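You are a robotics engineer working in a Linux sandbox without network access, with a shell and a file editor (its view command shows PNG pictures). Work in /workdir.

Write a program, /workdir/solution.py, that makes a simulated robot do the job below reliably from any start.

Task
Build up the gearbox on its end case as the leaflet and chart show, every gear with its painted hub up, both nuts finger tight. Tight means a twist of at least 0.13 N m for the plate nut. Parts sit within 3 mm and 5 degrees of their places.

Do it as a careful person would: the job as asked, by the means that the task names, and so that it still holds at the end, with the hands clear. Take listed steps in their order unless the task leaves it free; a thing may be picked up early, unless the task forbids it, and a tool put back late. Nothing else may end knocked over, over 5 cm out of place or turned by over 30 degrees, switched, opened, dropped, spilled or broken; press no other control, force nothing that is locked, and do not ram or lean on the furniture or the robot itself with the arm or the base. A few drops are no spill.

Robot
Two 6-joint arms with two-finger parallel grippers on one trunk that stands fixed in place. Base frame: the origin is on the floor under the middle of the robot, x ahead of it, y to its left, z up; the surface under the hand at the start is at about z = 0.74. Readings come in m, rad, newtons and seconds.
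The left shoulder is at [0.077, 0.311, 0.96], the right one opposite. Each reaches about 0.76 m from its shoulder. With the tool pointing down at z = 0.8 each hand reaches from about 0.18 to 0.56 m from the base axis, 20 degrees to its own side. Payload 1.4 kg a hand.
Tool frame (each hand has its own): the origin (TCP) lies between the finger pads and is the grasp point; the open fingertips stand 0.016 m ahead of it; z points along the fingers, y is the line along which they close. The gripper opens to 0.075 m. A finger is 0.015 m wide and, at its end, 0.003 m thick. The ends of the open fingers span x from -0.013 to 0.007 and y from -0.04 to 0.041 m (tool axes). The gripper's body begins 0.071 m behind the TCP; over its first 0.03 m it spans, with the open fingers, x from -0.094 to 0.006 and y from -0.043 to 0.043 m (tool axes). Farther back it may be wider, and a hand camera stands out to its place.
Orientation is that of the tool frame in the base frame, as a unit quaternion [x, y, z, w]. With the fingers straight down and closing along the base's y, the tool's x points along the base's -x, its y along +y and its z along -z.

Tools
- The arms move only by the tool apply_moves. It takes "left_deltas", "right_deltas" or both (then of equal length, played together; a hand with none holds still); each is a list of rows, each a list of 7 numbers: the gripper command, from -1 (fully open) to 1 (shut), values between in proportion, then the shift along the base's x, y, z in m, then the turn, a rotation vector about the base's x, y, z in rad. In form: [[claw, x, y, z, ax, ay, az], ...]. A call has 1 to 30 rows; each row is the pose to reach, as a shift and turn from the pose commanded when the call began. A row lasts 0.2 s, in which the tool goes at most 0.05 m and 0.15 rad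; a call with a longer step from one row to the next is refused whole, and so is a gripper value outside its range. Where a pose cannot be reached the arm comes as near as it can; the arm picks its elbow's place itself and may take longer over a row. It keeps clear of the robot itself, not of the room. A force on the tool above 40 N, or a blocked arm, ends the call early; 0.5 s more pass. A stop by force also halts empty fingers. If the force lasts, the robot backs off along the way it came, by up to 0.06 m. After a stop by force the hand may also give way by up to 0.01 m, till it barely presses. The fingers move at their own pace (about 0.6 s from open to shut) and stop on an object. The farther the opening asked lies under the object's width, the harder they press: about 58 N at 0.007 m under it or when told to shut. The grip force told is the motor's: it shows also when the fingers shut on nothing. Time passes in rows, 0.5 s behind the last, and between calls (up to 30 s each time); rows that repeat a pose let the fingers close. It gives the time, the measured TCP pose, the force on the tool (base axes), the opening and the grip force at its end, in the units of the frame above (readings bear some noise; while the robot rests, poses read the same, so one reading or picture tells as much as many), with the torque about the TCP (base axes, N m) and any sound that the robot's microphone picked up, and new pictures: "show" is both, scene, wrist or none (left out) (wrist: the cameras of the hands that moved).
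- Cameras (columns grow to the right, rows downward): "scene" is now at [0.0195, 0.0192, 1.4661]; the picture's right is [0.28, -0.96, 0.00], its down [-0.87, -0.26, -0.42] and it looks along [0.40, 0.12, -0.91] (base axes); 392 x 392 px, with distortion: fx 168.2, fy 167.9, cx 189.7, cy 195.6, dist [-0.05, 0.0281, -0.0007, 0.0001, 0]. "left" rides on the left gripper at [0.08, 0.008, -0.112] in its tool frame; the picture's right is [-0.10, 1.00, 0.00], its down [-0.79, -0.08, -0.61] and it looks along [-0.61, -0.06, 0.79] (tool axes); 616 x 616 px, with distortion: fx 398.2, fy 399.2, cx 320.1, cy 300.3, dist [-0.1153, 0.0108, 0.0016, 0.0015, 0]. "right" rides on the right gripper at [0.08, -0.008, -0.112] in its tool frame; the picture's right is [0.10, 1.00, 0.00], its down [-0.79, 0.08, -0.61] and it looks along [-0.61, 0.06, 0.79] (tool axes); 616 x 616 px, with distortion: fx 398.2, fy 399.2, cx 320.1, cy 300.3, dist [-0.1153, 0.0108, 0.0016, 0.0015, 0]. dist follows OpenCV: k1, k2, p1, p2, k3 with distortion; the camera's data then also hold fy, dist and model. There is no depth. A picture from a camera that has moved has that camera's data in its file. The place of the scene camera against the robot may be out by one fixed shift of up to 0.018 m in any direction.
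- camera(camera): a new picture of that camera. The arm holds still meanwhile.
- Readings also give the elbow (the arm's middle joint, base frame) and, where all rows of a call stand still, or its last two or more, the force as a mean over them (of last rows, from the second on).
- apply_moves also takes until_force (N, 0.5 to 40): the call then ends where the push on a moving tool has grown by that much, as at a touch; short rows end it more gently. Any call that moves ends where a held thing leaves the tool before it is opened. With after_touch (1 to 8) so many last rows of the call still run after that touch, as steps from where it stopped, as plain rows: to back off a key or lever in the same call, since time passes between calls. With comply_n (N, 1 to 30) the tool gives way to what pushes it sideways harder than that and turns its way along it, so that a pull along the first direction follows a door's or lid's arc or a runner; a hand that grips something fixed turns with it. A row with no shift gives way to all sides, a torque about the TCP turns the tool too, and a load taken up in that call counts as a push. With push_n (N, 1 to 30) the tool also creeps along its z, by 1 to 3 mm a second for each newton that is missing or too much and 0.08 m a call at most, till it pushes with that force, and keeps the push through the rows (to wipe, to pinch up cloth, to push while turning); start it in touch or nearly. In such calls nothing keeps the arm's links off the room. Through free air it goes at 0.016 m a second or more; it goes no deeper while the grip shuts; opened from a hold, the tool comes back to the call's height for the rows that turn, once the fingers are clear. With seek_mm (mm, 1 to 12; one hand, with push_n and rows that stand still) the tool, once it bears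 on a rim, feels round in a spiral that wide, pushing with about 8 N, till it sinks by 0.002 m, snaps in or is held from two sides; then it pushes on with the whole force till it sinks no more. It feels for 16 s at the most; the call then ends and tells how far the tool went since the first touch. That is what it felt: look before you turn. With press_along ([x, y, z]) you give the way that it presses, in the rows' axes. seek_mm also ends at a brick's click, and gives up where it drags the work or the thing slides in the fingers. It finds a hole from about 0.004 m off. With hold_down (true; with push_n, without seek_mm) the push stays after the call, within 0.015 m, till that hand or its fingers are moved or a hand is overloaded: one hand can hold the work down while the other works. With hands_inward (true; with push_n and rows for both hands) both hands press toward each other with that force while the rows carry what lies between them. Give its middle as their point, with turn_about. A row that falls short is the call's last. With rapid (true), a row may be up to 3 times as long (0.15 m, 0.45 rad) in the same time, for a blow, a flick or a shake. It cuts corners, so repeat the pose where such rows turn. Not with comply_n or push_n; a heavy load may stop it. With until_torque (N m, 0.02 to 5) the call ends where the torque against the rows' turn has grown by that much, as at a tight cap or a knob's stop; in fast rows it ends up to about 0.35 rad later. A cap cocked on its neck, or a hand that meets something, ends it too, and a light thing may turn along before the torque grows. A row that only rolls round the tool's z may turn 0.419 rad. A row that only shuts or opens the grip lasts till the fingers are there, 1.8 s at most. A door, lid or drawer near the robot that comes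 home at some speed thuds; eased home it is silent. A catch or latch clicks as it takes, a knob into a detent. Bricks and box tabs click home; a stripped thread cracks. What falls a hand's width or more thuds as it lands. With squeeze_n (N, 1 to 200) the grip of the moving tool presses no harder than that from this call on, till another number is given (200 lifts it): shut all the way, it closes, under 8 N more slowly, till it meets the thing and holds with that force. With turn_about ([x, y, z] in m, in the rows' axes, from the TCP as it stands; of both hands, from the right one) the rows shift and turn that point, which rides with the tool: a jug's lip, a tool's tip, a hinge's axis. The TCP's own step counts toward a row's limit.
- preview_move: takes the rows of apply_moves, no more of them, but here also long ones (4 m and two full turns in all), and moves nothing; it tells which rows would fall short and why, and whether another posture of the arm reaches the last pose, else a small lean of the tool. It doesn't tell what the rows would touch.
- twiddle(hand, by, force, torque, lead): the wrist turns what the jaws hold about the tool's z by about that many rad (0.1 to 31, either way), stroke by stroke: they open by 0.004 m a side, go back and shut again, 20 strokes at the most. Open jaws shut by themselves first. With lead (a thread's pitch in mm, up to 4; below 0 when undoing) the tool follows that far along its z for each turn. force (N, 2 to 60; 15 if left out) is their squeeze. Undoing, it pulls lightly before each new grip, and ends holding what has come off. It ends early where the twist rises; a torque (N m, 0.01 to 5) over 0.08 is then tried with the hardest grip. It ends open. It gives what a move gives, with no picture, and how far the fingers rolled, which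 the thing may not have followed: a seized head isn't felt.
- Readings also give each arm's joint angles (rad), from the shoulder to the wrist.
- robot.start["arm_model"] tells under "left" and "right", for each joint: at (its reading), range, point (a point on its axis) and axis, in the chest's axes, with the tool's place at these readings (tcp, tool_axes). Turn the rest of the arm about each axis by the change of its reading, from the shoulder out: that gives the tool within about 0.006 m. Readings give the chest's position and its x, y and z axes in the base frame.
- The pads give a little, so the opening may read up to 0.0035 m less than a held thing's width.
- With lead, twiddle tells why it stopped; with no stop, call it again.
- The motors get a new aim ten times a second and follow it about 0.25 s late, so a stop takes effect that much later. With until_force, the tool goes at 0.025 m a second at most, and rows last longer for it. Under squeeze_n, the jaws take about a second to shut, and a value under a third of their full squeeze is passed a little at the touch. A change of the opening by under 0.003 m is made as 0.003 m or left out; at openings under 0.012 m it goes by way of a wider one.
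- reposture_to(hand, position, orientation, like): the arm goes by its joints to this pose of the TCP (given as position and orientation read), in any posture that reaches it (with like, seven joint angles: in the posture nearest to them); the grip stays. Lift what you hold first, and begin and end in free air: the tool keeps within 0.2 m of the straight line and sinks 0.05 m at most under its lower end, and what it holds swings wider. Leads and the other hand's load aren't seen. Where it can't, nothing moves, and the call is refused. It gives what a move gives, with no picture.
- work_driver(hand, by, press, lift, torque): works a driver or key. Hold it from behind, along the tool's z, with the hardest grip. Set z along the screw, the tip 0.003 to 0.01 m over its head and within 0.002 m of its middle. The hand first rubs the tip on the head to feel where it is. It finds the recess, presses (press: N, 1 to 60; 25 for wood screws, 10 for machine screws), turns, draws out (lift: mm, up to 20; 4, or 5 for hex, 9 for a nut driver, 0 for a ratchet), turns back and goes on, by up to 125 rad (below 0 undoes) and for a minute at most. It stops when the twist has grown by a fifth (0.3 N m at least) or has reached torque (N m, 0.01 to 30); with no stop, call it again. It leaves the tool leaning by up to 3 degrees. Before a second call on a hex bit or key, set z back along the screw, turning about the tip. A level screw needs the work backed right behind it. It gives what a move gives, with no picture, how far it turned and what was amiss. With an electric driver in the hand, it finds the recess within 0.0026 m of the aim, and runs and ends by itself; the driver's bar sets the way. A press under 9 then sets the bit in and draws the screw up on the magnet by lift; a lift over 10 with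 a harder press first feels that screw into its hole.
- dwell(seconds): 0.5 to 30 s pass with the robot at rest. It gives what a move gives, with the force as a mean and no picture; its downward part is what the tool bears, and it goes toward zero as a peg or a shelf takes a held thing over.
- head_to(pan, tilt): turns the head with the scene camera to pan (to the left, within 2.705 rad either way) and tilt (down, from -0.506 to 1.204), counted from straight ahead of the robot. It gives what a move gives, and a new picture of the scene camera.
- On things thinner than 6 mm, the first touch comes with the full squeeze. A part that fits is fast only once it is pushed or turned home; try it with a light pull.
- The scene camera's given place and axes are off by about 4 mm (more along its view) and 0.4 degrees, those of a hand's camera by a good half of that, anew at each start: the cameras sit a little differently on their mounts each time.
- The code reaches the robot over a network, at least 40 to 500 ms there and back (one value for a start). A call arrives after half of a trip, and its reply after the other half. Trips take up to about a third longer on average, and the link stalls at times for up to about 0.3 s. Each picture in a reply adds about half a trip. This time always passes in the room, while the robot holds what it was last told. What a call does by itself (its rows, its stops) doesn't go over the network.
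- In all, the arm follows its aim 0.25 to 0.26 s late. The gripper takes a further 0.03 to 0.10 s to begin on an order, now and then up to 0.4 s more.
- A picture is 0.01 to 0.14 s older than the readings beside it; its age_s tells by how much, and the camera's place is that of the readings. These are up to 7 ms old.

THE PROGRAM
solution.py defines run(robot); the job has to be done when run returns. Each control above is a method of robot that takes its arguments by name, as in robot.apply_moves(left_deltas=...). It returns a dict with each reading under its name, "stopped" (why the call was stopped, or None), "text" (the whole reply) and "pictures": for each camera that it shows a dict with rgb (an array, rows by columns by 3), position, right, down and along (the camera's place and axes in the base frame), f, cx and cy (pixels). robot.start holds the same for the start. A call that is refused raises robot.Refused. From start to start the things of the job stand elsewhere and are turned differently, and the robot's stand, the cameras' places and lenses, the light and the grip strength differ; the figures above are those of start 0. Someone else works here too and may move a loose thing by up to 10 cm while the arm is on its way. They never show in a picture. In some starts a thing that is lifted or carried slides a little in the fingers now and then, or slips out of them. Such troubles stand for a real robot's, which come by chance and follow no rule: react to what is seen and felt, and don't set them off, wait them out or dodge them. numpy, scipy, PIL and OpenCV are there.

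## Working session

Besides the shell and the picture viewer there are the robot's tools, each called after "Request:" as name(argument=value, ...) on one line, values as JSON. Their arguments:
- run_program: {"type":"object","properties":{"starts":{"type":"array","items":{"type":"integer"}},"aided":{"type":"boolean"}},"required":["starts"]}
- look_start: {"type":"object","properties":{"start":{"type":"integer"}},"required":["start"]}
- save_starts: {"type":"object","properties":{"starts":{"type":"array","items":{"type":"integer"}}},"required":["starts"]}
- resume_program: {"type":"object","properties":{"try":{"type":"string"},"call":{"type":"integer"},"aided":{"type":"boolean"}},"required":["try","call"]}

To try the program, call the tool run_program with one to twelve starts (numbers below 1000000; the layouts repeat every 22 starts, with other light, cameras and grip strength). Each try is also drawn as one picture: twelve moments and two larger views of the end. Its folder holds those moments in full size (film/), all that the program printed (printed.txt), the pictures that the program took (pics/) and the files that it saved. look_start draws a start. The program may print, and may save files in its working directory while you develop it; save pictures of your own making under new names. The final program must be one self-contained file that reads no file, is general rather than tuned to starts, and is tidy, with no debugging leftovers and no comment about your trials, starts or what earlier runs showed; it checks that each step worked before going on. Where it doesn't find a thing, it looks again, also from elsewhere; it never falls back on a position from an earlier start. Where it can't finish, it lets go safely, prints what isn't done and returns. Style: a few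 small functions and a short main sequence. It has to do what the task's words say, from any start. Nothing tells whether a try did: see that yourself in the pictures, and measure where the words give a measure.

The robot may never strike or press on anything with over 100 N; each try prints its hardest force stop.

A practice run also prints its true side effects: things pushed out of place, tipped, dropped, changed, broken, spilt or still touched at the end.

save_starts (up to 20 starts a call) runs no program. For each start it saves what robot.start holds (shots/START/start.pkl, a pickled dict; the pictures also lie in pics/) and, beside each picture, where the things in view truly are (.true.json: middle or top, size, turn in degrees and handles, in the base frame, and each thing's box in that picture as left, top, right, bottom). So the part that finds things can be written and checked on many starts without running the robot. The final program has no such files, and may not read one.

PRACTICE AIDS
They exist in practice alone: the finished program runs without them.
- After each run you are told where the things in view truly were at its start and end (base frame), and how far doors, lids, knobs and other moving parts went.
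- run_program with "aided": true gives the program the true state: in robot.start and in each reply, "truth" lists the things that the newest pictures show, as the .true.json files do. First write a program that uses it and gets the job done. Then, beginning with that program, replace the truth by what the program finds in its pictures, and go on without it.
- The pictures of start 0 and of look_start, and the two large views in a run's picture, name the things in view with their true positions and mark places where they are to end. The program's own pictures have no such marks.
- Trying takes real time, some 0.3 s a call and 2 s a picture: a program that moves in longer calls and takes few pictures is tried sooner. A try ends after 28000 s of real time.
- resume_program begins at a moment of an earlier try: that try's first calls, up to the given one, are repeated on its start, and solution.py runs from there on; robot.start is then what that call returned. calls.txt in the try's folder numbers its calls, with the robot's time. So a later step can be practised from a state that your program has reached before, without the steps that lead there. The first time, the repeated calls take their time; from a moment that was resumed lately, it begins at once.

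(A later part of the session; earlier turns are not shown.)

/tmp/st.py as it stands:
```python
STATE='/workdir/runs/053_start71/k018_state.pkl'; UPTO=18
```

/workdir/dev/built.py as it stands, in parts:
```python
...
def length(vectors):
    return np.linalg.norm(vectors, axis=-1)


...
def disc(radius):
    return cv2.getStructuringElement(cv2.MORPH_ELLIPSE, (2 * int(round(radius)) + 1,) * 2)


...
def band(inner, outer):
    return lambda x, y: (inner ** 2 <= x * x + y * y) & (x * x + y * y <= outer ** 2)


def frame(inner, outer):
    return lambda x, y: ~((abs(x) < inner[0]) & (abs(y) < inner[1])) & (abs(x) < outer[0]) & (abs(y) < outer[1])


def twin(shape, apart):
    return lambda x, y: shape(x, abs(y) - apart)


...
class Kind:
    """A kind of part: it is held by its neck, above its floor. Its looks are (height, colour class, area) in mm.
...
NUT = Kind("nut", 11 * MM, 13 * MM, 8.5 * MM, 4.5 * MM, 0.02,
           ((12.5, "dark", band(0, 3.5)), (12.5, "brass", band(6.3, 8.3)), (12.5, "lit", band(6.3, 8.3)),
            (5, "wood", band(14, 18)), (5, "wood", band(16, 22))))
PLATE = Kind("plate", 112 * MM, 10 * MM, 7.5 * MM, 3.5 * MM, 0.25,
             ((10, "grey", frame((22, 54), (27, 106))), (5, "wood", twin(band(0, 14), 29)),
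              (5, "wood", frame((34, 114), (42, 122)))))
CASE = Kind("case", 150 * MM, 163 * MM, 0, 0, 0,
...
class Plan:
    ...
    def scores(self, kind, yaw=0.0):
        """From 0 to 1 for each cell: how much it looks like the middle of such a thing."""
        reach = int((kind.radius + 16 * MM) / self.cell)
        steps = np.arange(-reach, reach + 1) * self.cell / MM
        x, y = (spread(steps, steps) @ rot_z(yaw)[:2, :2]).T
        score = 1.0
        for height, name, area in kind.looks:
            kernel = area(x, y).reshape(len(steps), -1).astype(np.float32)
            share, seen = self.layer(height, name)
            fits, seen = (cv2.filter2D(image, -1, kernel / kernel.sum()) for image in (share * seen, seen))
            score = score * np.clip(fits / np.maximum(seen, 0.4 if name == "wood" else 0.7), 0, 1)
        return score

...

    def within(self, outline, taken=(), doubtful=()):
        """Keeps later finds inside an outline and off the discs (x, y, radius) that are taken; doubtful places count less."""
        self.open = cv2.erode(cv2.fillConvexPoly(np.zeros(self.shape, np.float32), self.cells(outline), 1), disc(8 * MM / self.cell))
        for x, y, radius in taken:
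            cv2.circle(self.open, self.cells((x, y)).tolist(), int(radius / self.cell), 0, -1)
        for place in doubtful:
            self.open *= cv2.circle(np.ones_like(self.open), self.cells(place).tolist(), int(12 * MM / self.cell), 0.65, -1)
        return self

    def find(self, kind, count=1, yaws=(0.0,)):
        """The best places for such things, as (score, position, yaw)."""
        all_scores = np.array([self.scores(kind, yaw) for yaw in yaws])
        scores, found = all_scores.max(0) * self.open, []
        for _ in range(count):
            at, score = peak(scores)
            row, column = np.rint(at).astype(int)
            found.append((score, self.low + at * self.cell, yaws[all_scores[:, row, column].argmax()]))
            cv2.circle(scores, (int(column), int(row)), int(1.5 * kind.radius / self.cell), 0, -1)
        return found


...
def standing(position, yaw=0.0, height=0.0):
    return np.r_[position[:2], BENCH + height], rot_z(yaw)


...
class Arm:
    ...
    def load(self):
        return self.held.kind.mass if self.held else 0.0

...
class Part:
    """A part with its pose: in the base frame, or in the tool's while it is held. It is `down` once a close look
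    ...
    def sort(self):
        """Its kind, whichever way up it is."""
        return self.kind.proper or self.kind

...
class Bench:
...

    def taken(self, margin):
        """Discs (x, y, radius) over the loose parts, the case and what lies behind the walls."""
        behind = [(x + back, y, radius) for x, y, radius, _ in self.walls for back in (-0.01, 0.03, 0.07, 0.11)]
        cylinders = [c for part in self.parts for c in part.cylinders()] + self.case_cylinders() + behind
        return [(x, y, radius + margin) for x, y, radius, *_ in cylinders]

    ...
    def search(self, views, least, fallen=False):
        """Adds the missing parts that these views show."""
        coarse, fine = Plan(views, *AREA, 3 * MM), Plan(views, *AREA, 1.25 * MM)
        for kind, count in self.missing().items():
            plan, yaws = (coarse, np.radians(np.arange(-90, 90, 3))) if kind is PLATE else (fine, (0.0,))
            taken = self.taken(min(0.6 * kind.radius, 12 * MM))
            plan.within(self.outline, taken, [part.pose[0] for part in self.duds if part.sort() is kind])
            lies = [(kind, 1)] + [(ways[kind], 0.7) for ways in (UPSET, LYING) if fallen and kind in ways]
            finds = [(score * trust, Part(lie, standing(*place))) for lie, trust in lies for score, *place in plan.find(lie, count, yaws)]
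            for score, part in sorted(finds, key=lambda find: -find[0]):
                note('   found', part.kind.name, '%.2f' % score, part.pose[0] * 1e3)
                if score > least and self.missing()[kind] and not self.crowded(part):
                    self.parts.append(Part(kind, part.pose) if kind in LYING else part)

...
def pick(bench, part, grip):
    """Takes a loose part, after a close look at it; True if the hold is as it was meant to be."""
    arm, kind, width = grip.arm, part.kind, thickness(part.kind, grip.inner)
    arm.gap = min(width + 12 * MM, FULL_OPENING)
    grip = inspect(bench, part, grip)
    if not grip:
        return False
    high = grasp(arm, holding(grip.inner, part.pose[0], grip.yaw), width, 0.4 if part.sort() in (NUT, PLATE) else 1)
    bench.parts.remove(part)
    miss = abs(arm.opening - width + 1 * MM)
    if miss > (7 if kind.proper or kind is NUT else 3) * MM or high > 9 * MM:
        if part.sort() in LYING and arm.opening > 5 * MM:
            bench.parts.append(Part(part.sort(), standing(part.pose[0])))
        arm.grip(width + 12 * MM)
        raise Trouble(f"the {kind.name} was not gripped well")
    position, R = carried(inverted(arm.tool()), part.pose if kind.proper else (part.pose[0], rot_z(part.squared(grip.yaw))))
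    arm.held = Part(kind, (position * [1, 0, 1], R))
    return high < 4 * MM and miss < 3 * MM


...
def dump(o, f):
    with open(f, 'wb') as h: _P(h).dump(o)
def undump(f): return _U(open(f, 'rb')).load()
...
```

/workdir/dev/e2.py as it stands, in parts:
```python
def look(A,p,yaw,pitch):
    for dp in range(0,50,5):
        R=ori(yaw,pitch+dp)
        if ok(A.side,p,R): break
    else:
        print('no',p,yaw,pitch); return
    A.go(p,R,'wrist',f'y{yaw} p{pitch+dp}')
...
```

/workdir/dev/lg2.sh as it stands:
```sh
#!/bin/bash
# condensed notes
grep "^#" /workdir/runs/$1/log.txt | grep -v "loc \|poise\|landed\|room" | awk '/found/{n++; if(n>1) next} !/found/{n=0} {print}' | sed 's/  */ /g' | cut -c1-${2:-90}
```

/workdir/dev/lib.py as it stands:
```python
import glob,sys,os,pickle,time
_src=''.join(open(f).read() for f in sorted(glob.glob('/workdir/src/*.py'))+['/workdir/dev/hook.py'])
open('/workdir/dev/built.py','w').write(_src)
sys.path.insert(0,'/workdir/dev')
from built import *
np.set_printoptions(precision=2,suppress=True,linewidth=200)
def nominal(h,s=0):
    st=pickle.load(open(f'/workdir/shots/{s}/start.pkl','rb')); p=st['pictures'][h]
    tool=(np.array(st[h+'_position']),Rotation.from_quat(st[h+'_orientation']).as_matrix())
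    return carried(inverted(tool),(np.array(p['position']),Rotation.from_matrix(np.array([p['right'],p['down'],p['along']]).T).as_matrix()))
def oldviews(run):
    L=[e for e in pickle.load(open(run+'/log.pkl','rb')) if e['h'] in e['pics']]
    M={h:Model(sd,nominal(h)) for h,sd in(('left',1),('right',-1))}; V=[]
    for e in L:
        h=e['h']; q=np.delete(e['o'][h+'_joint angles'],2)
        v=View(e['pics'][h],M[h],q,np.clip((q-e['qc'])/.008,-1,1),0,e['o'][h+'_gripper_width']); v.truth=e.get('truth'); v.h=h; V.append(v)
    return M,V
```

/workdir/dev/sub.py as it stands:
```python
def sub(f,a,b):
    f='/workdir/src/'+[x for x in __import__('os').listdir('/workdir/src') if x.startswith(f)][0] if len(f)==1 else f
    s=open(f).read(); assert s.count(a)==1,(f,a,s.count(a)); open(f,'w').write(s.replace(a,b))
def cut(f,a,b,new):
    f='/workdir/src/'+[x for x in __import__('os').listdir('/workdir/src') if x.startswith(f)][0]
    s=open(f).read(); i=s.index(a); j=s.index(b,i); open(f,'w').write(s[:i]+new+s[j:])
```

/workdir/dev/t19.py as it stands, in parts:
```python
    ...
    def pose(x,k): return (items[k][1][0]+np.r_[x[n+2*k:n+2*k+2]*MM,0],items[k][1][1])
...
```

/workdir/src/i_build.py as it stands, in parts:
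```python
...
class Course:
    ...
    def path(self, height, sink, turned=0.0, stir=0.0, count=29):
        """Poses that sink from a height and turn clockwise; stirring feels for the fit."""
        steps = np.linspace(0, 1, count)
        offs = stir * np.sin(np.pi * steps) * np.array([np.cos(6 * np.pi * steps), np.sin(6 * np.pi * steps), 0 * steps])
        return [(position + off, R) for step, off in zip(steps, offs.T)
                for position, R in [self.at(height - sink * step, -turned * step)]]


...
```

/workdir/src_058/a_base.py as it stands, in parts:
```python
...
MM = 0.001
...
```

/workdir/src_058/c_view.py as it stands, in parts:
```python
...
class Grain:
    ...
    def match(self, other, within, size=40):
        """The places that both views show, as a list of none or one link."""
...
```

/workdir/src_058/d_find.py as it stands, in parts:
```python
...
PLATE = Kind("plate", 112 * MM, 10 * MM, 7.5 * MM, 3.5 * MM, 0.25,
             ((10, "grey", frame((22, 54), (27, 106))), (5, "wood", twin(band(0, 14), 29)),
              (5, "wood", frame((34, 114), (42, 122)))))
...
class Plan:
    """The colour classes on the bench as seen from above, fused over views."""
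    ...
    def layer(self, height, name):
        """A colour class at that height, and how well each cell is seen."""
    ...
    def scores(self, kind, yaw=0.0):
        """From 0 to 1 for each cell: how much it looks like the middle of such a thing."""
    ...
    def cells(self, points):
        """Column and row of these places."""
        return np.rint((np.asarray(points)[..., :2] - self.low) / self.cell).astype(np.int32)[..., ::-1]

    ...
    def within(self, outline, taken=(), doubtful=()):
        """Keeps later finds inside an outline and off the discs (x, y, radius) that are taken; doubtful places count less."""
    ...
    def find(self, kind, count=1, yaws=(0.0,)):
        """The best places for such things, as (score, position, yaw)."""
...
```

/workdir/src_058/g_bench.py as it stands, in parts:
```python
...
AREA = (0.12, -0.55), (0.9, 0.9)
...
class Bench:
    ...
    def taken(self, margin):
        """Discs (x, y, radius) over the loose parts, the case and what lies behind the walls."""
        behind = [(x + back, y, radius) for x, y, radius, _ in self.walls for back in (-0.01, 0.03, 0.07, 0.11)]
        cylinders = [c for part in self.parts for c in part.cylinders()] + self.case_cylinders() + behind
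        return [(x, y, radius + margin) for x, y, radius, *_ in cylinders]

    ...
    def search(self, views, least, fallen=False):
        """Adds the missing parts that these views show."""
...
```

```bash
cd /workdir; dev/lg2.sh 058_start84 100 | sed -n '/> plate/,+16p' | head -18; echo ----; grep -B14 -A10 "^109 " runs/058_start94/log.txt | grep -v "loc \|room" | cut -c1-125; echo ----; grep -B8 -A7 "^308 " runs/058_start89/log.txt | grep -v "loc \|room" | cut -c1-125; ls runs/058_start84/k4[0-2]*
```

```text
# > plate right False cost 0.3 [20. 93.] [496.4 -48.9]
# see 0.80 plate [ 0.4 -0.4 0. 4.4 -1.3 -6.7]
# down [ 0.2 -2.7 -1.1 -4.6 -2.4 -7. ] width 14.0 [-1.5, -1.5, 2.3]
# stand plate [449.9 -55. 759.3] [19.7 90. ]
# > plate left True cost 1.2 [ 25. 269.7] [449.6 -50. ]
# see 0.73 plate [ 1.2 2. -0.2 -2.9 -3.1 2.6]
# down [ 0.2 -1.2 3. -0.2 2.7 -0.1] width 13.6 [-2.1, 2.3, 1.6]
# held 0.71 [ 0.1 0.2 0. -0.1 -5.9 1.5]
# case 0.70 [ 0.3 -0.1 0.5 0.7 0.3 0.3]
# on [ 4.4 -2.3 16.6 -12.4 -40. -3.6] [-0.8, 0.3, -0.7]
# seat 0.27 [ 0.1 0.5 -0.1 0. 0. -0. ]
# Trying again: the plate slipped out
# found plate 0.46 [695.9 205.3 740. ]
# > plate left False cost 0.5 [43. 75.] [695.9 205.3]
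# see 0.45 None None
# Trying again: the plate is not where it seemed to be
# found plate 0.42 [453.9 326.3 740. ]
# > plate left True cost 1.1 [30. 6.] [453.9 326.3]
----
#    on [  0.2  -0.1 -11.8   2.6  -2.    0.1] [4.7, -2.0, -2.7]
103 315.1 apply_moves {'left_deltas': 12, 'show': 'none'} None []
#    low [ 0.6 -0.   0.4  5.4 -4.4 -1.1] [0.2, 0.9, -1.4]
104 316.8 apply_moves {'left_deltas': 3, 'show': 'wrist'} None []
#    seat 1.00 [ 0.7 -0.4  0.2  0.   0.  -0. ]
105 319.2 apply_moves {'left_deltas': 7, 'show': 'none'} None []
#   > yellow gear left True cost 0.9 [20.  58.4] [276.2 351.5]
106 323.4 apply_moves {'left_deltas': 14, 'show': 'wrist'} None []
#    see 1.00 yellow gear [ 0.9 -0.9 -0.1 -0.   0.  -0. ]
107 325.2 apply_moves {'left_deltas': 4, 'show': 'none'} None []
108 327.9 apply_moves {'left_deltas': 7, 'show': 'none'} None []
#    landed [ -2.7  -2.3  -0.3 -11.3  12.5  -9.1]
109 328.8 apply_moves {'left_deltas': 3, 'show': 'none', 'squeeze_n': 200} stopped in row 2 (left hand): the force on the too
#    down [ -1.6  -1.3   0.9  -3.6   5.2 -11.6] width 29.0 [0.3, -0.3, 5.9]
110 331.1 apply_moves {'left_deltas': 7, 'show': 'none'} None []
111 332.0 reposture_to {'hand': 'left', 'position': [0.27339165591735237, 0.3437568079575318, 0.9685707068486215], 'like': [-
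112 335.3 apply_moves {'left_deltas': 12, 'show': 'none'} None []
113 337.9 apply_moves {'left_deltas': 9, 'show': 'wrist'} None []
#    held 0.89 [-0.2 -0.   0.3 -1.8  1.   0.6]
#    case 0.85 [-0.4  0.4  0.6 -0.2  0.7  2. ]
114 340.7 apply_moves {'left_deltas': 9, 'show': 'none'} None []
#    poise [0.1 0.5 9.1] [ 2.1 -1.   1.  -3.5 -2.2  0.5]
----
304 812.5 apply_moves {'right_deltas': 4, 'show': 'none'} None []
305 814.8 apply_moves {'right_deltas': 8, 'show': 'none'} None []
#    landed [-0.3  1.9 -1.1  3.4 -3.1  1.5]
306 816.3 apply_moves {'right_deltas': 3, 'show': 'none', 'squeeze_n': 200} None []
#    down [-0.6  1.8 -1.6  3.  -2.3  1.5] width 13.9 [-1.1, -0.3, 2.3]
#    stand plate [ 450.  -101.5  758.7] [25.1 90. ]
307 822.1 apply_moves {'right_deltas': 17, 'show': 'none'} None []
308 825.4 apply_moves {'right_deltas': 9, 'show': 'none'} stopped in row 9 (right hand): the held thing left the tool; the co
309 827.3 apply_moves {'right_deltas': 6, 'show': 'none'} None []
310 828.7 apply_moves {'right_deltas': 3, 'show': 'none'} None []
311 830.0 apply_moves {'right_deltas': 3, 'show': 'none'} None []
#   > plate left True cost 1.9 [ 25. 270.] [454.6 -96.2]
312 832.0 apply_moves {'right_deltas': 6, 'show': 'none'} None []
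313 832.8 reposture_to {'hand': 'right', 'position': [0.46148412888123247, -0.09456108128961668, 0.968355808272639], 'like': 
runs/058_start84/k402_over.pkl
runs/058_start84/k408_after.pkl
runs/058_start84/k410_look.pkl
runs/058_start84/k411_see.pkl
runs/058_start84/k413_look.pkl
runs/058_start84/k414_see.pkl
runs/058_start84/k416_look.pkl
runs/058_start84/k417_see.pkl
runs/058_start84/k422_look.pkl
runs/058_start84/k427_look.pkl
runs/058_start84/k428_see.pkl
```

```bash
cd /workdir && grep -B16 -A5 "^404 " runs/058_start84/log.txt | grep -v "loc \|room" | cut -c1-125; python dev/ov.py 2 300 1 runs/058_start84/k402_over.pkl runs/058_start84/k408_after.pkl runs/058_start84/k411_see.pkl runs/053_start68/k322_over.pkl
```

```text
#    see 0.73 plate [ 1.2  2.  -0.2 -2.9 -3.1  2.6]
397 997.9 apply_moves {'left_deltas': 5, 'show': 'none'} None []
398 1000.2 apply_moves {'left_deltas': 9, 'show': 'none'} None []
#    poise [ 0.3 -0.4 12.6] [ 0.7 -1.6  3.8 -1.3 -6.4  0.9]
399 1002.0 apply_moves {'left_deltas': 6, 'show': 'none'} None []
#    landed [ 0.6 -1.2  2.8 -0.2  0.3 -1.7]
400 1003.4 apply_moves {'left_deltas': 3, 'show': 'none', 'squeeze_n': 200} None []
#    down [ 0.2 -1.2  3.  -0.2  2.7 -0.1] width 13.6 [-2.1, 2.3, 1.6]
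401 1008.2 apply_moves {'left_deltas': 21, 'show': 'none'} None []
402 1010.5 apply_moves {'left_deltas': 9, 'show': 'wrist'} None []
#    held 0.71 [ 0.1  0.2  0.  -0.1 -5.9  1.5]
#    case 0.70 [ 0.3 -0.1  0.5  0.7  0.3  0.3]
403 1013.1 apply_moves {'left_deltas': 9, 'show': 'none'} None []
#    poise [-1.2  0.8  7.9] [ 1.5  0.6 -1.2  1.1 -4.   1.6]
404 1015.8 apply_moves {'left_deltas': 9, 'show': 'none'} stopped in row 9 (left hand): the held thing left the tool; the com
#    poise [ 3.7 -2.  16.6] [ 1.5  0.6 -1.2  1.1 -4.   1.6]
#    on [  4.4  -2.3  16.6 -12.4 -40.   -3.6] [-0.8, 0.3, -0.7]
405 1016.7 apply_moves {'left_deltas': 2, 'show': 'none'} None []
406 1017.5 reposture_to {'hand': 'left', 'position': [0.5059143656989026, 0.1595565252906474, 0.9645639863287077], 'like': [0
```

View /workdir/pics/m.png

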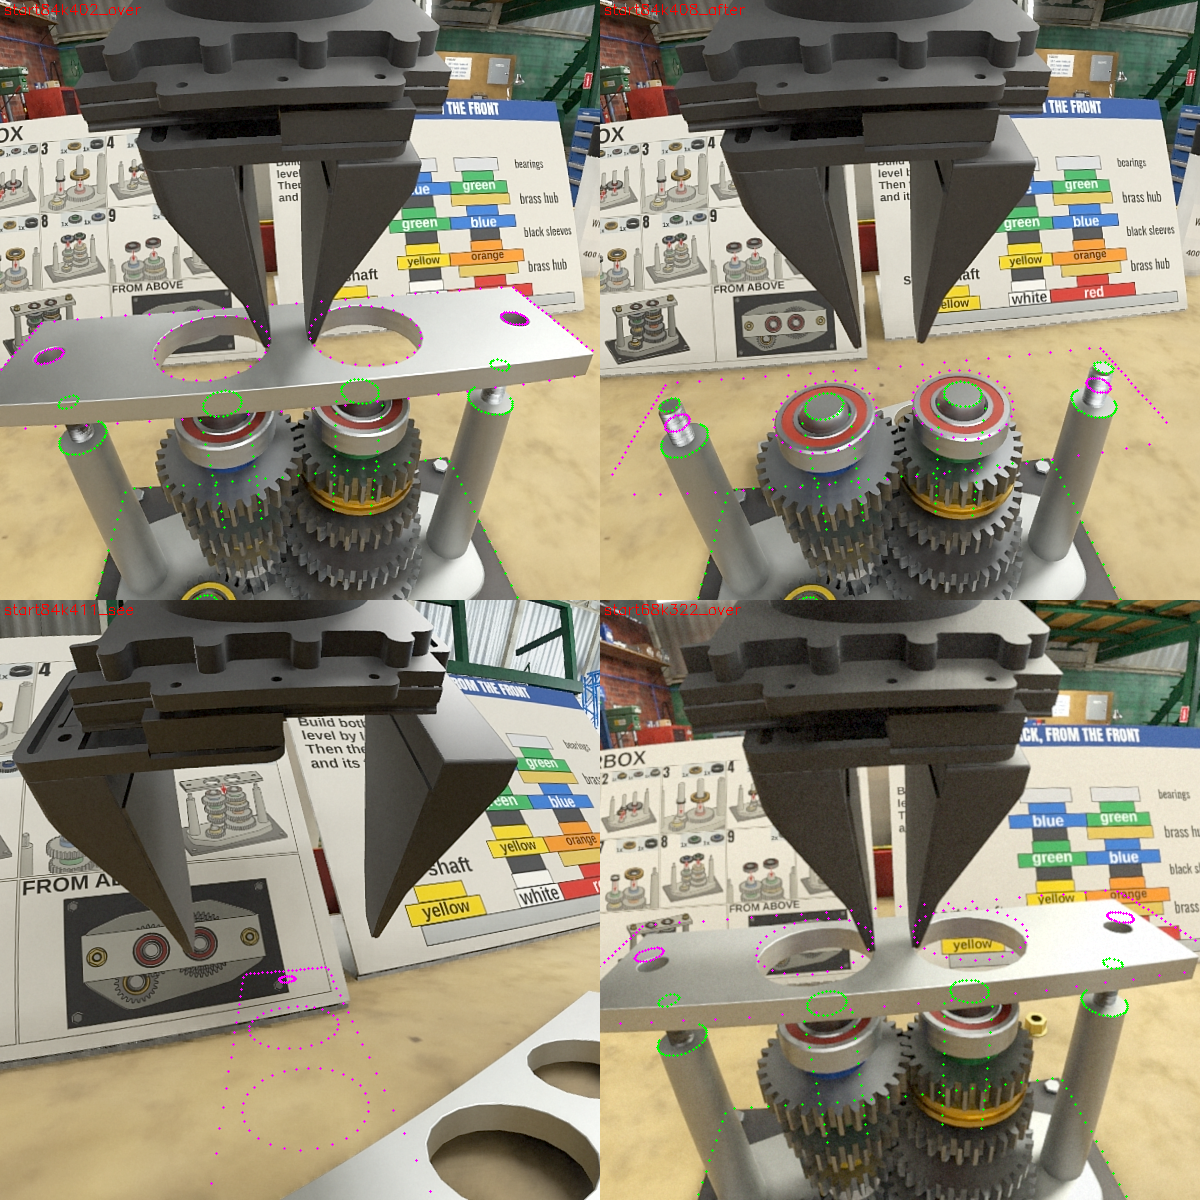

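```bash
cd /workdir && grep "found plate" runs/058_start84/log.txt | sed 's/  */ /g;s/# found plate//' | tr '\n' ';'; cat > dev/t66.py <<'E'
import glob,re
import numpy as np
R=[]
vec=lambda l:[float(x) for x in re.search(r'\[(.*?)\]',l).group(1).split()]
for f in sorted(glob.glob('/workdir/runs/03[5-9]*/log.txt')+glob.glob('/workdir/runs/0[45]*/log.txt')):
    kind=None; r=None
    for l in open(f):
        m=re.match(r'#\s+> (.*?) (left|right)',l)
        if m: kind=m.group(1); r=dict(seat=[],f=f[14:-8])
        elif kind=='plate':
            if l.startswith('#    down'): r['down']=vec(l)[2]
            elif l.startswith('#    held'): r['held']=vec(l)[2]
            elif l.startswith('#    on'): r['on']=vec(l)[2]
            elif l.startswith('#    seat'):
                if not r['seat']: R.append(r)
                r['seat'].append(vec(l)[2])
R=[r for r in R if 'down' in r and 'held' in r and r.get('on',0)<0]
print(); print('; '.join('%.1f %s'%(r['down']+r['held'],[round(s) for s in r['seat']]) for r in sorted(R,key=lambda r:r['down']+r['held'])))
E
python dev/t66.py; cat > dev/t67.py <<'E'
import sys; sys.path.insert(0,'/workdir/dev')
from lib import *
for f in sys.argv[1:]:
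    views,bench=undump(f)
    plan=Plan(views,*AREA,3*MM); yaws=np.radians(np.arange(-90,90,3))
    S=np.array([plan.scores(PLATE,y) for y in yaws]); c=plan.cells(bench.case[0]+[.123,0,0])
    w=S[:,c[1]-4:c[1]+5,c[0]-4:c[0]+5]; plan.within(bench.outline,bench.taken(12*MM))
    print(len(views),'true',w.max().round(2),np.degrees(yaws[w.max((1,2)).argmax()]),plan.open[c[1],c[0]],[(round(float(s),2),(p*1e3).round()) for s,p,y in plan.find(PLATE,3,yaws)])
im=np.vstack([np.dstack([plan.layer(10,'grey')[0],plan.layer(5,'wood')[0],plan.layer(5,'wood')[1]*.5]),np.dstack([S.max(0)*2]*2+[plan.open*.3])])
cv2.imwrite('/workdir/pics/m.png',cv2.resize(np.clip(im*255,0,255).astype(np.uint8),None,fx=2,fy=2))
E
python dev/t67.py runs/058_start84/k41[036]_look.pkl runs/058_start84/k42[27]_look.pkl
```

```text
 0.96 [496.4 -48.9 740. ]; 0.46 [695.9 205.3 740. ]; 0.42 [453.9 326.3 740. ]; 0.42 [471.5 -22.8 740. ]; 0.52 [721.9 85.3 740. ]; 0.38 [382.8 216.1 740. ]; 0.58 [709. 122.2 740. ]; 0.47 [727.1 72.8 740. ]; 0.50 [724.5 47.4 740. ]; 0.48 [712.3 135.4 740. ]; 0.41 [682.8 210.3 740. ]; 0.38 [722.7 19.1 740. ]; 0.43 [487.3 -22.3 740. ]; 0.44 [721.6 35. 740. ]; 0.45 [712.8 108.7 740. ]; 0.44 [567.9 -34.6 740. ]; 0.45 [736. 92.2 740. ]; 0.36 [706.4 397.5 740. ]; 0.42 [442.3 -27.4 740. ]; 0.42 [490.2 -8.9 740. ]; 0.41 [718.8 97.6 740. ]; 0.42 [721.2 124.9 740. ]; 0.44 [ 734.2 -210.2 740. ]; 0.48 [546.4 -35.6 740. ]; 0.42 [710.1 26.5 740. ]; 0.36 [379.6 228. 740. ]; 0.41 [687.1 195.6 740. ]; 0.40 [377.5 46.1 740. ]; 0.45 [532.7 -32.6 740. ];
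-3.7 [0, 0]; -3.2 [1, 1]; -3.0 [1, 0]; -2.6 [0, 0]; -2.5 [8, 0]; -2.5 [8, 5, 5, 4]; -2.5 [0, 0]; -1.9 [0, 0, 0]; -1.8 [6, 0]; -1.7 [0, 0]; -1.5 [0, -2]; -1.4 [0]; -1.4 [5, 2, 1]; -1.3 [1, 0]; -1.3 [1, 0]; -1.3 [0, 0]; -1.3 [0, 0, 0]; -1.3 [0, 0]; -1.2 [7]; -1.2 [7]; -1.2 [6, 2, 2, 1]; -1.1 [6, 0]; -1.0 [-1, 0]; -1.0 [6, 1]; -0.9 [0, 0, 0]; -0.9 [5, 0]; -0.8 [6, 4, 1, 0]; -0.7 [-1, 0]; -0.7 [0, 0]; -0.7 [0, 0]; -0.7 [6, 5, 1]; -0.6 [1, 0]; -0.5 [0, 0, 0]; -0.4 [0]; -0.4 [-1, 0]; -0.3 [0, 0]; -0.2 [0, 0, 0]; -0.1 [0]; -0.1 [6, 5, 4, 2]; 0.0 [7, 6, 5, 4]; 0.1 [4]; 0.1 [5, 2, 1, 1]; 0.1 [5, 0]; 0.4 [0, 0]; 0.4 [0, 0]; 0.5 [6, 3]; 0.5 [7, 4, 2, 1]; 0.6 [4, 3, 3, 3]; 0.6 [-1, 0]; 0.8 [0, 0]; 0.9 [4, 4, 4, 3]; 0.9 [8]; 1.0 [0, 0]; 1.1 [0, 0]; 1.1 [6, 0]; 1.4 [0, 0]; 1.5 [-1, 0, 0]; 1.7 [1]; 2.0 [1, 0]; 2.2 [0]; 2.2 [0, 0]; 2.3 [0, 0, 0]
2 true 0.13 14.999999999999998 1.0 [(0.46, array([696., 205.])), (0.42, array([453., 326.])), (0.39, array([378.,  46.]))]
2 true 0.16 14.999999999999998 1.0 [(0.42, array([693., 206.])), (0.42, array([454., 326.])), (0.38, array([721.,  17.]))]
2 true 0.23 14.999999999999998 1.0 [(0.42, array([471., -23.])), (0.41, array([709., 122.])), (0.36, array([737., 616.]))]
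2 true 0.29 14.999999999999998 1.0 [(0.52, array([722.,  85.])), (0.42, array([487., -15.])), (0.4, array([373., 188.]))]
2 true 0.01 87.0 1.0 [(0.38, array([383., 216.])), (0.36, array([708., 401.])), (0.32, array([737., 616.]))]
```

View /workdir/pics/m.png

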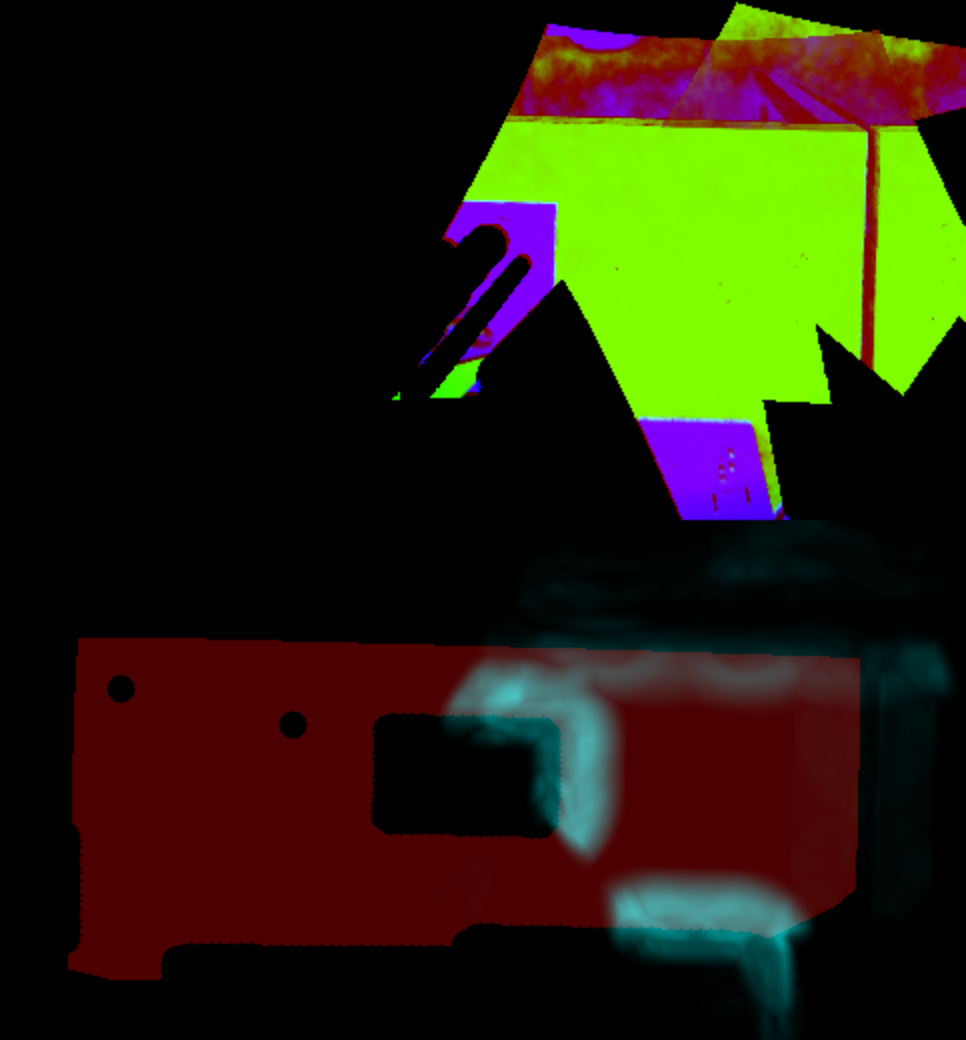

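```bash
cd /workdir && cp dev/built.py dev/built_old.py && cd dev && python - <<'E'
from sub import *
sub('d','''            share, seen = self.layer(height, name)
            fits, seen = (cv2.filter2D(image, -1, kernel / kernel.sum()) for image in (share * seen, seen))
''','''            share, seen = self.layer(height, name)
            fits, seen = (cv2.filter2D(image * self.open, -1, kernel / kernel.sum()) for image in (share * seen, seen))
''')
cut('d','    def within(','        for _ in range(count):','''    def within(self, outline, taken=()):
        """From now on only what lies inside an outline counts, and off the discs (x, y, radius) that are taken."""
        self.open = cv2.fillConvexPoly(np.zeros(self.shape, np.float32), self.cells(outline), 1)
        for x, y, radius in taken:
            cv2.circle(self.open, self.cells((x, y)).tolist(), round(radius / self.cell), 0, -1)
        return self

    def find(self, kind, count=1, yaws=(0.0,), doubtful=()):
        """The best places for such things, as (score, position, yaw); doubtful places count less."""
        all_scores = np.array([self.scores(kind, yaw) for yaw in yaws])
        scores, found = all_scores.max(0) * cv2.erode(self.open, disc(min(0.6 * kind.radius, 12 * MM) / self.cell)), []
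        for place in doubtful:
            scores *= cv2.circle(np.ones_like(scores), self.cells(place).tolist(), int(12 * MM / self.cell), 0.65, -1)
''')
sub('g','''            taken = self.taken(min(0.6 * kind.radius, 12 * MM))
            plan.within(self.outline, taken, [part.pose[0] for part in self.duds if part.sort() is kind])
''','''            plan.within(self.outline, self.taken())
            duds = [part.pose[0] for part in self.duds if part.sort() is kind]
''')
sub('g','''            finds = [(score * trust, Part(lie, standing(*place))) for lie, trust in lies for score, *place in plan.find(lie, count, yaws)]
''','''            finds = [(score * trust, Part(lie, standing(*place)))
                     for lie, trust in lies for score, *place in plan.find(lie, count, yaws, duds)]
''')
sub('g','def taken(self, margin):','def taken(self, margin=0.0):')
sub('d','''PLATE = Kind("plate", 112 * MM, 10 * MM, 7.5 * MM, 3.5 * MM, 0.25,
             ((10, "grey", frame((22, 54), (27, 106))), (5, "wood", twin(band(0, 14), 29)),
              (5, "wood", frame((34, 114), (42, 122)))))''','''PLATE = Kind("plate", 112 * MM, 10 * MM, 7.5 * MM, 0, 0.25,
             ((10, "grey", frame((22, 54), (27, 106))), (10, "grey", twin(band(23, 27), 29)),
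              (5, "ground", twin(band(0, 14), 29)), (5, "wood", frame((34, 114), (42, 122)))))''')
sub('h','0.4 if part.sort() in (NUT, PLATE) else 1','0.4 if part.sort() is NUT else 1')
sub('h','return high < 4 * MM and miss < 3 * MM','return -5 * MM < high < 4 * MM and miss < 3 * MM')
E
cd /workdir; cat > dev/t68.py <<'E'
import sys; sys.path.insert(0,'/workdir/dev')
if sys.argv[1]=='old':
    import built_old as B; from built_old import *; import glob
else:
    from lib import *; import built as B
import re
out={}
for f in sorted(glob.glob('/workdir/runs/05[238]_*/k*look.pkl')):
    k=int(f[-12:-9]); run=f[14:-14]
    if run=='053_start68' and k>345 or run=='058_start84' and k>440: continue
    views,bench=undump(f); N=[]; B.note=lambda *a:N.append(a)
    _f=B.Plan.find; B.Plan.find=lambda s,kind,count,*a:_f(s,kind,count+1,*a)
    bench.search(views,2,True); B.Plan.find=_f
    if not N: continue
    far=[n for n in N if length(n[3]-N[0][3])>25]
    out[run,k]=(N[0][1],N[0][2],N[0][3][:2].round(),far[0][2] if far else '-')
pickle.dump(out,open('/tmp/look_'+sys.argv[1],'wb'))
E
(python dev/t68.py old & python dev/t68.py new; wait); python - <<'E'
import pickle
a,b=(pickle.load(open('/tmp/look_'+w,'rb')) for w in('old','new'))
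for k in a: print(k[0][1:3],k[0][9:],k[1],a[k][0][:12],a[k][1],a[k][3],'->',b[k][1],b[k][3],'' if abs(a[k][2]-b[k][2]).max()<5 and a[k][0]==b[k][0] else (b[k][0],a[k][2].tolist(),b[k][2].tolist()))
E
grep -h -B7 "yellow gear was not gripped" runs/05[38]*/log.txt | grep "landed\|down" | sed 's/  */ /g' | cut -c1-70
```

```text
52 1 51 upset white  0.58 0.35 -> 0.58 0.47 
52 13 35 lying white  0.49 0.33 -> 0.49 0.38 
52 13 60 lying white  0.51 0.33 -> 0.51 0.37 
52 16 41 upset white  0.59 0.40 -> 0.59 0.47 
52 4 32 lying white  0.51 0.35 -> 0.51 0.36 
52 5 35 lying white  0.53 0.29 -> 0.53 0.45 
52 8 32 lying white  0.48 0.26 -> 0.48 0.34 
52 8 42 lying white  0.48 0.26 -> 0.48 0.34 
53 68 237 green gear 0.91 0.08 -> 0.91 0.04 
53 68 260 blue gear 0.82 0.03 -> 0.82 0.02 
53 68 299 bearing 0.92 0.02 -> 0.92 0.02 
53 68 335 plate 0.46 0.44 -> 0.12 0.11 ('plate', [376.0, 154.0], [640.0, 132.0])
53 68 344 plate 0.44 0.38 -> 0.19 0.16 ('plate', [602.0, 171.0], [641.0, 59.0])
53 69 174 blue gear 0.87 0.05 -> 0.87 0.05 
53 69 184 blue gear 0.88 0.05 -> 0.88 0.05 
53 69 387 plate 0.98 0.46 -> 0.98 0.05 
53 70 112 orange gear 0.95 0.02 -> 0.95 0.01 
53 70 132 yellow gear 0.60 0.03 -> 0.60 0.01 
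53 70 230 brass hub 0.97 0.05 -> 0.97 0.05 
53 72 105 yellow gear 0.45 0.04 -> 0.45 0.02 
53 75 48 white gear 0.74 0.29 -> 0.74 0.41 
53 76 22 yellow gear 0.43 0.04 -> 0.43 0.02 
53 76 80 brass hub 0.86 0.08 -> 0.86 0.06 
53 76 324 bearing 0.75 0.02 -> 0.75 0.02 
53 77 109 orange gear 0.84 0.04 -> 0.84 0.03 
53 78 81 brass hub 0.89 0.06 -> 0.89 0.04 
53 78 108 sleeve 0.95 0.50 -> 0.95 0.50 
53 78 136 orange gear 0.54 0.03 -> 0.54 0.02 
53 78 232 blue gear 0.89 0.04 -> 0.89 0.03 
58 80 37 red gear 0.90 0.00 -> 0.90 0.00 
58 81 45 red gear 0.91 0.00 -> 0.91 0.00 
58 81 109 orange gear 0.95 0.04 -> 0.95 0.02 
58 82 23 yellow gear 0.47 0.02 -> 0.47 0.01 
58 83 106 yellow gear 0.48 0.07 -> 0.48 0.06 
58 83 213 sleeve 0.92 0.28 -> 0.92 0.31 
58 83 250 green gear 0.82 0.04 -> 0.82 0.03 
58 84 45 red gear 0.88 0.01 -> 0.88 0.00 
58 84 172 sleeve 0.93 0.39 -> 0.93 0.41 
58 84 228 sleeve 0.59 - -> 0.59 - 
58 84 230 sleeve 0.65 0.31 -> 0.65 0.42 
58 84 283 blue gear 0.65 0.05 -> 0.77 0.03 
58 84 367 bearing 0.81 0.02 -> 0.83 0.02 
58 84 410 plate 0.46 0.42 -> 0.04 0.01 ('plate', [696.0, 205.0], [606.0, 242.0])
58 84 413 plate 0.42 0.41 -> 0.04 0.02 ('plate', [454.0, 326.0], [629.0, 142.0])
58 84 416 plate 0.42 0.41 -> 0.49 0.02 ('plate', [471.0, -23.0], [630.0, 139.0])
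58 84 422 plate 0.52 0.42 -> 0.27 0.02 ('plate', [722.0, 85.0], [630.0, 144.0])
58 84 427 plate 0.38 0.36 -> 0.04 0.03 ('plate', [383.0, 216.0], [409.0, 193.0])
58 84 430 plate 0.58 0.38 -> 0.50 0.03 ('plate', [709.0, 122.0], [629.0, 141.0])
58 84 439 plate 0.47 0.41 -> 0.10 0.02 ('plate', [727.0, 73.0], [634.0, 140.0])
58 85 219 brass hub 0.97 0.07 -> 0.97 0.05 
58 91 292 blue gear 0.93 0.01 -> 0.93 0.01 
58 92 125 yellow gear 0.39 0.04 -> 0.39 0.01 
58 92 236 sleeve 0.88 0.26 -> 0.88 0.27 
# landed [ -2.5 -0.7 -1.9 -13.1 10.7 -1.5]
# down [ -2.4 -0.7 -2.3 -11.2 11.1 -2.3] width 0.0 [0.0, -0.3, 1.1]
# landed [-3.2 -1.3 -1.6 -9.6 7.6 -1.7]
# down [-3.5 -1.8 -2.1 -9.7 12.4 -5.4] width 0.0 [-1.0, -0.1, 3.8]
# landed [-3.1 -2.3 -1.9 -5.5 9.8 -5.7]
# down [-3. -1.5 -1.5 -4.9 7.9 -2.7] width 0.0 [0.3, -0.4, 2.6]
# landed [ -3.1 -2.1 -3. -10.4 12.1 -1.9]
# landed [-2.7 -2. -1.7 -9.6 8.2 -1.7]
# down [-2.5 -1. -2.1 -3.7 6.6 -2.3] width 0.0 [0.5, -0.3, 1.6]
```

```bash
cd /workdir && ls && wc -l src/*.py && ls runs | tail -20 && cat dev/mk.sh dev/rs.sh dev/e6.py
```

```text
dev
pics
runs
shots
solution.py
src
src_032
src_035
src_038
src_042
src_049
src_050
src_052
src_058
start0
  147 src/a_base.py
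   66 src/b_model.py
  261 src/c_view.py
  411 src/d_find.py
  161 src/e_arm.py
  152 src/f_plan.py
  172 src/g_bench.py
  262 src/h_work.py
  304 src/i_build.py
 1936 total
053_start75
053_start76
053_start77
053_start78
053_start79
055_start78
056_start68
057_start71
058_start80
058_start81
058_start82
058_start83
058_start84
058_start85
058_start88
058_start89
058_start90
058_start91
058_start92
058_start94
#!/bin/bash
# mk.sh experiment.py
cd /workdir; cat src/*.py dev/hook.py "$@" > solution.py; python -c "import ast;ast.parse(open('solution.py').read())"
#!/bin/bash
# rs.sh state.pkl upto [experiment]
cd /workdir; echo "STATE='/workdir/$1'; UPTO=$2" > /tmp/st.py; dev/mk.sh /tmp/st.py ${3:-dev/e6.py}
def run(robot):
    robot=_R[0]=Spy(robot)
    if 'STATE' in globals():
        arms,bench=undump(STATE); bench.__dict__.setdefault('nuts',[])
    else:
        arms=[Arm(robot,h) for h in LOOKS]
        bench=survey(arms); keep_map(bench)
    try:
        for kind,post in ORDER[len(bench.built):globals().get('UPTO',20)]:
            keep('state',arms,bench)
            fit(arms,bench,kind,post)
        for nut in bench.nuts: retighten(arms,bench,*nut)
    except Stuck as e: note('STUCK',e)
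    except Exception: note(traceback.format_exc())
    keep('state',arms,bench)
    withdraw(arms,bench)
    print('built',len(bench.built),'t',_R[0].t)
```

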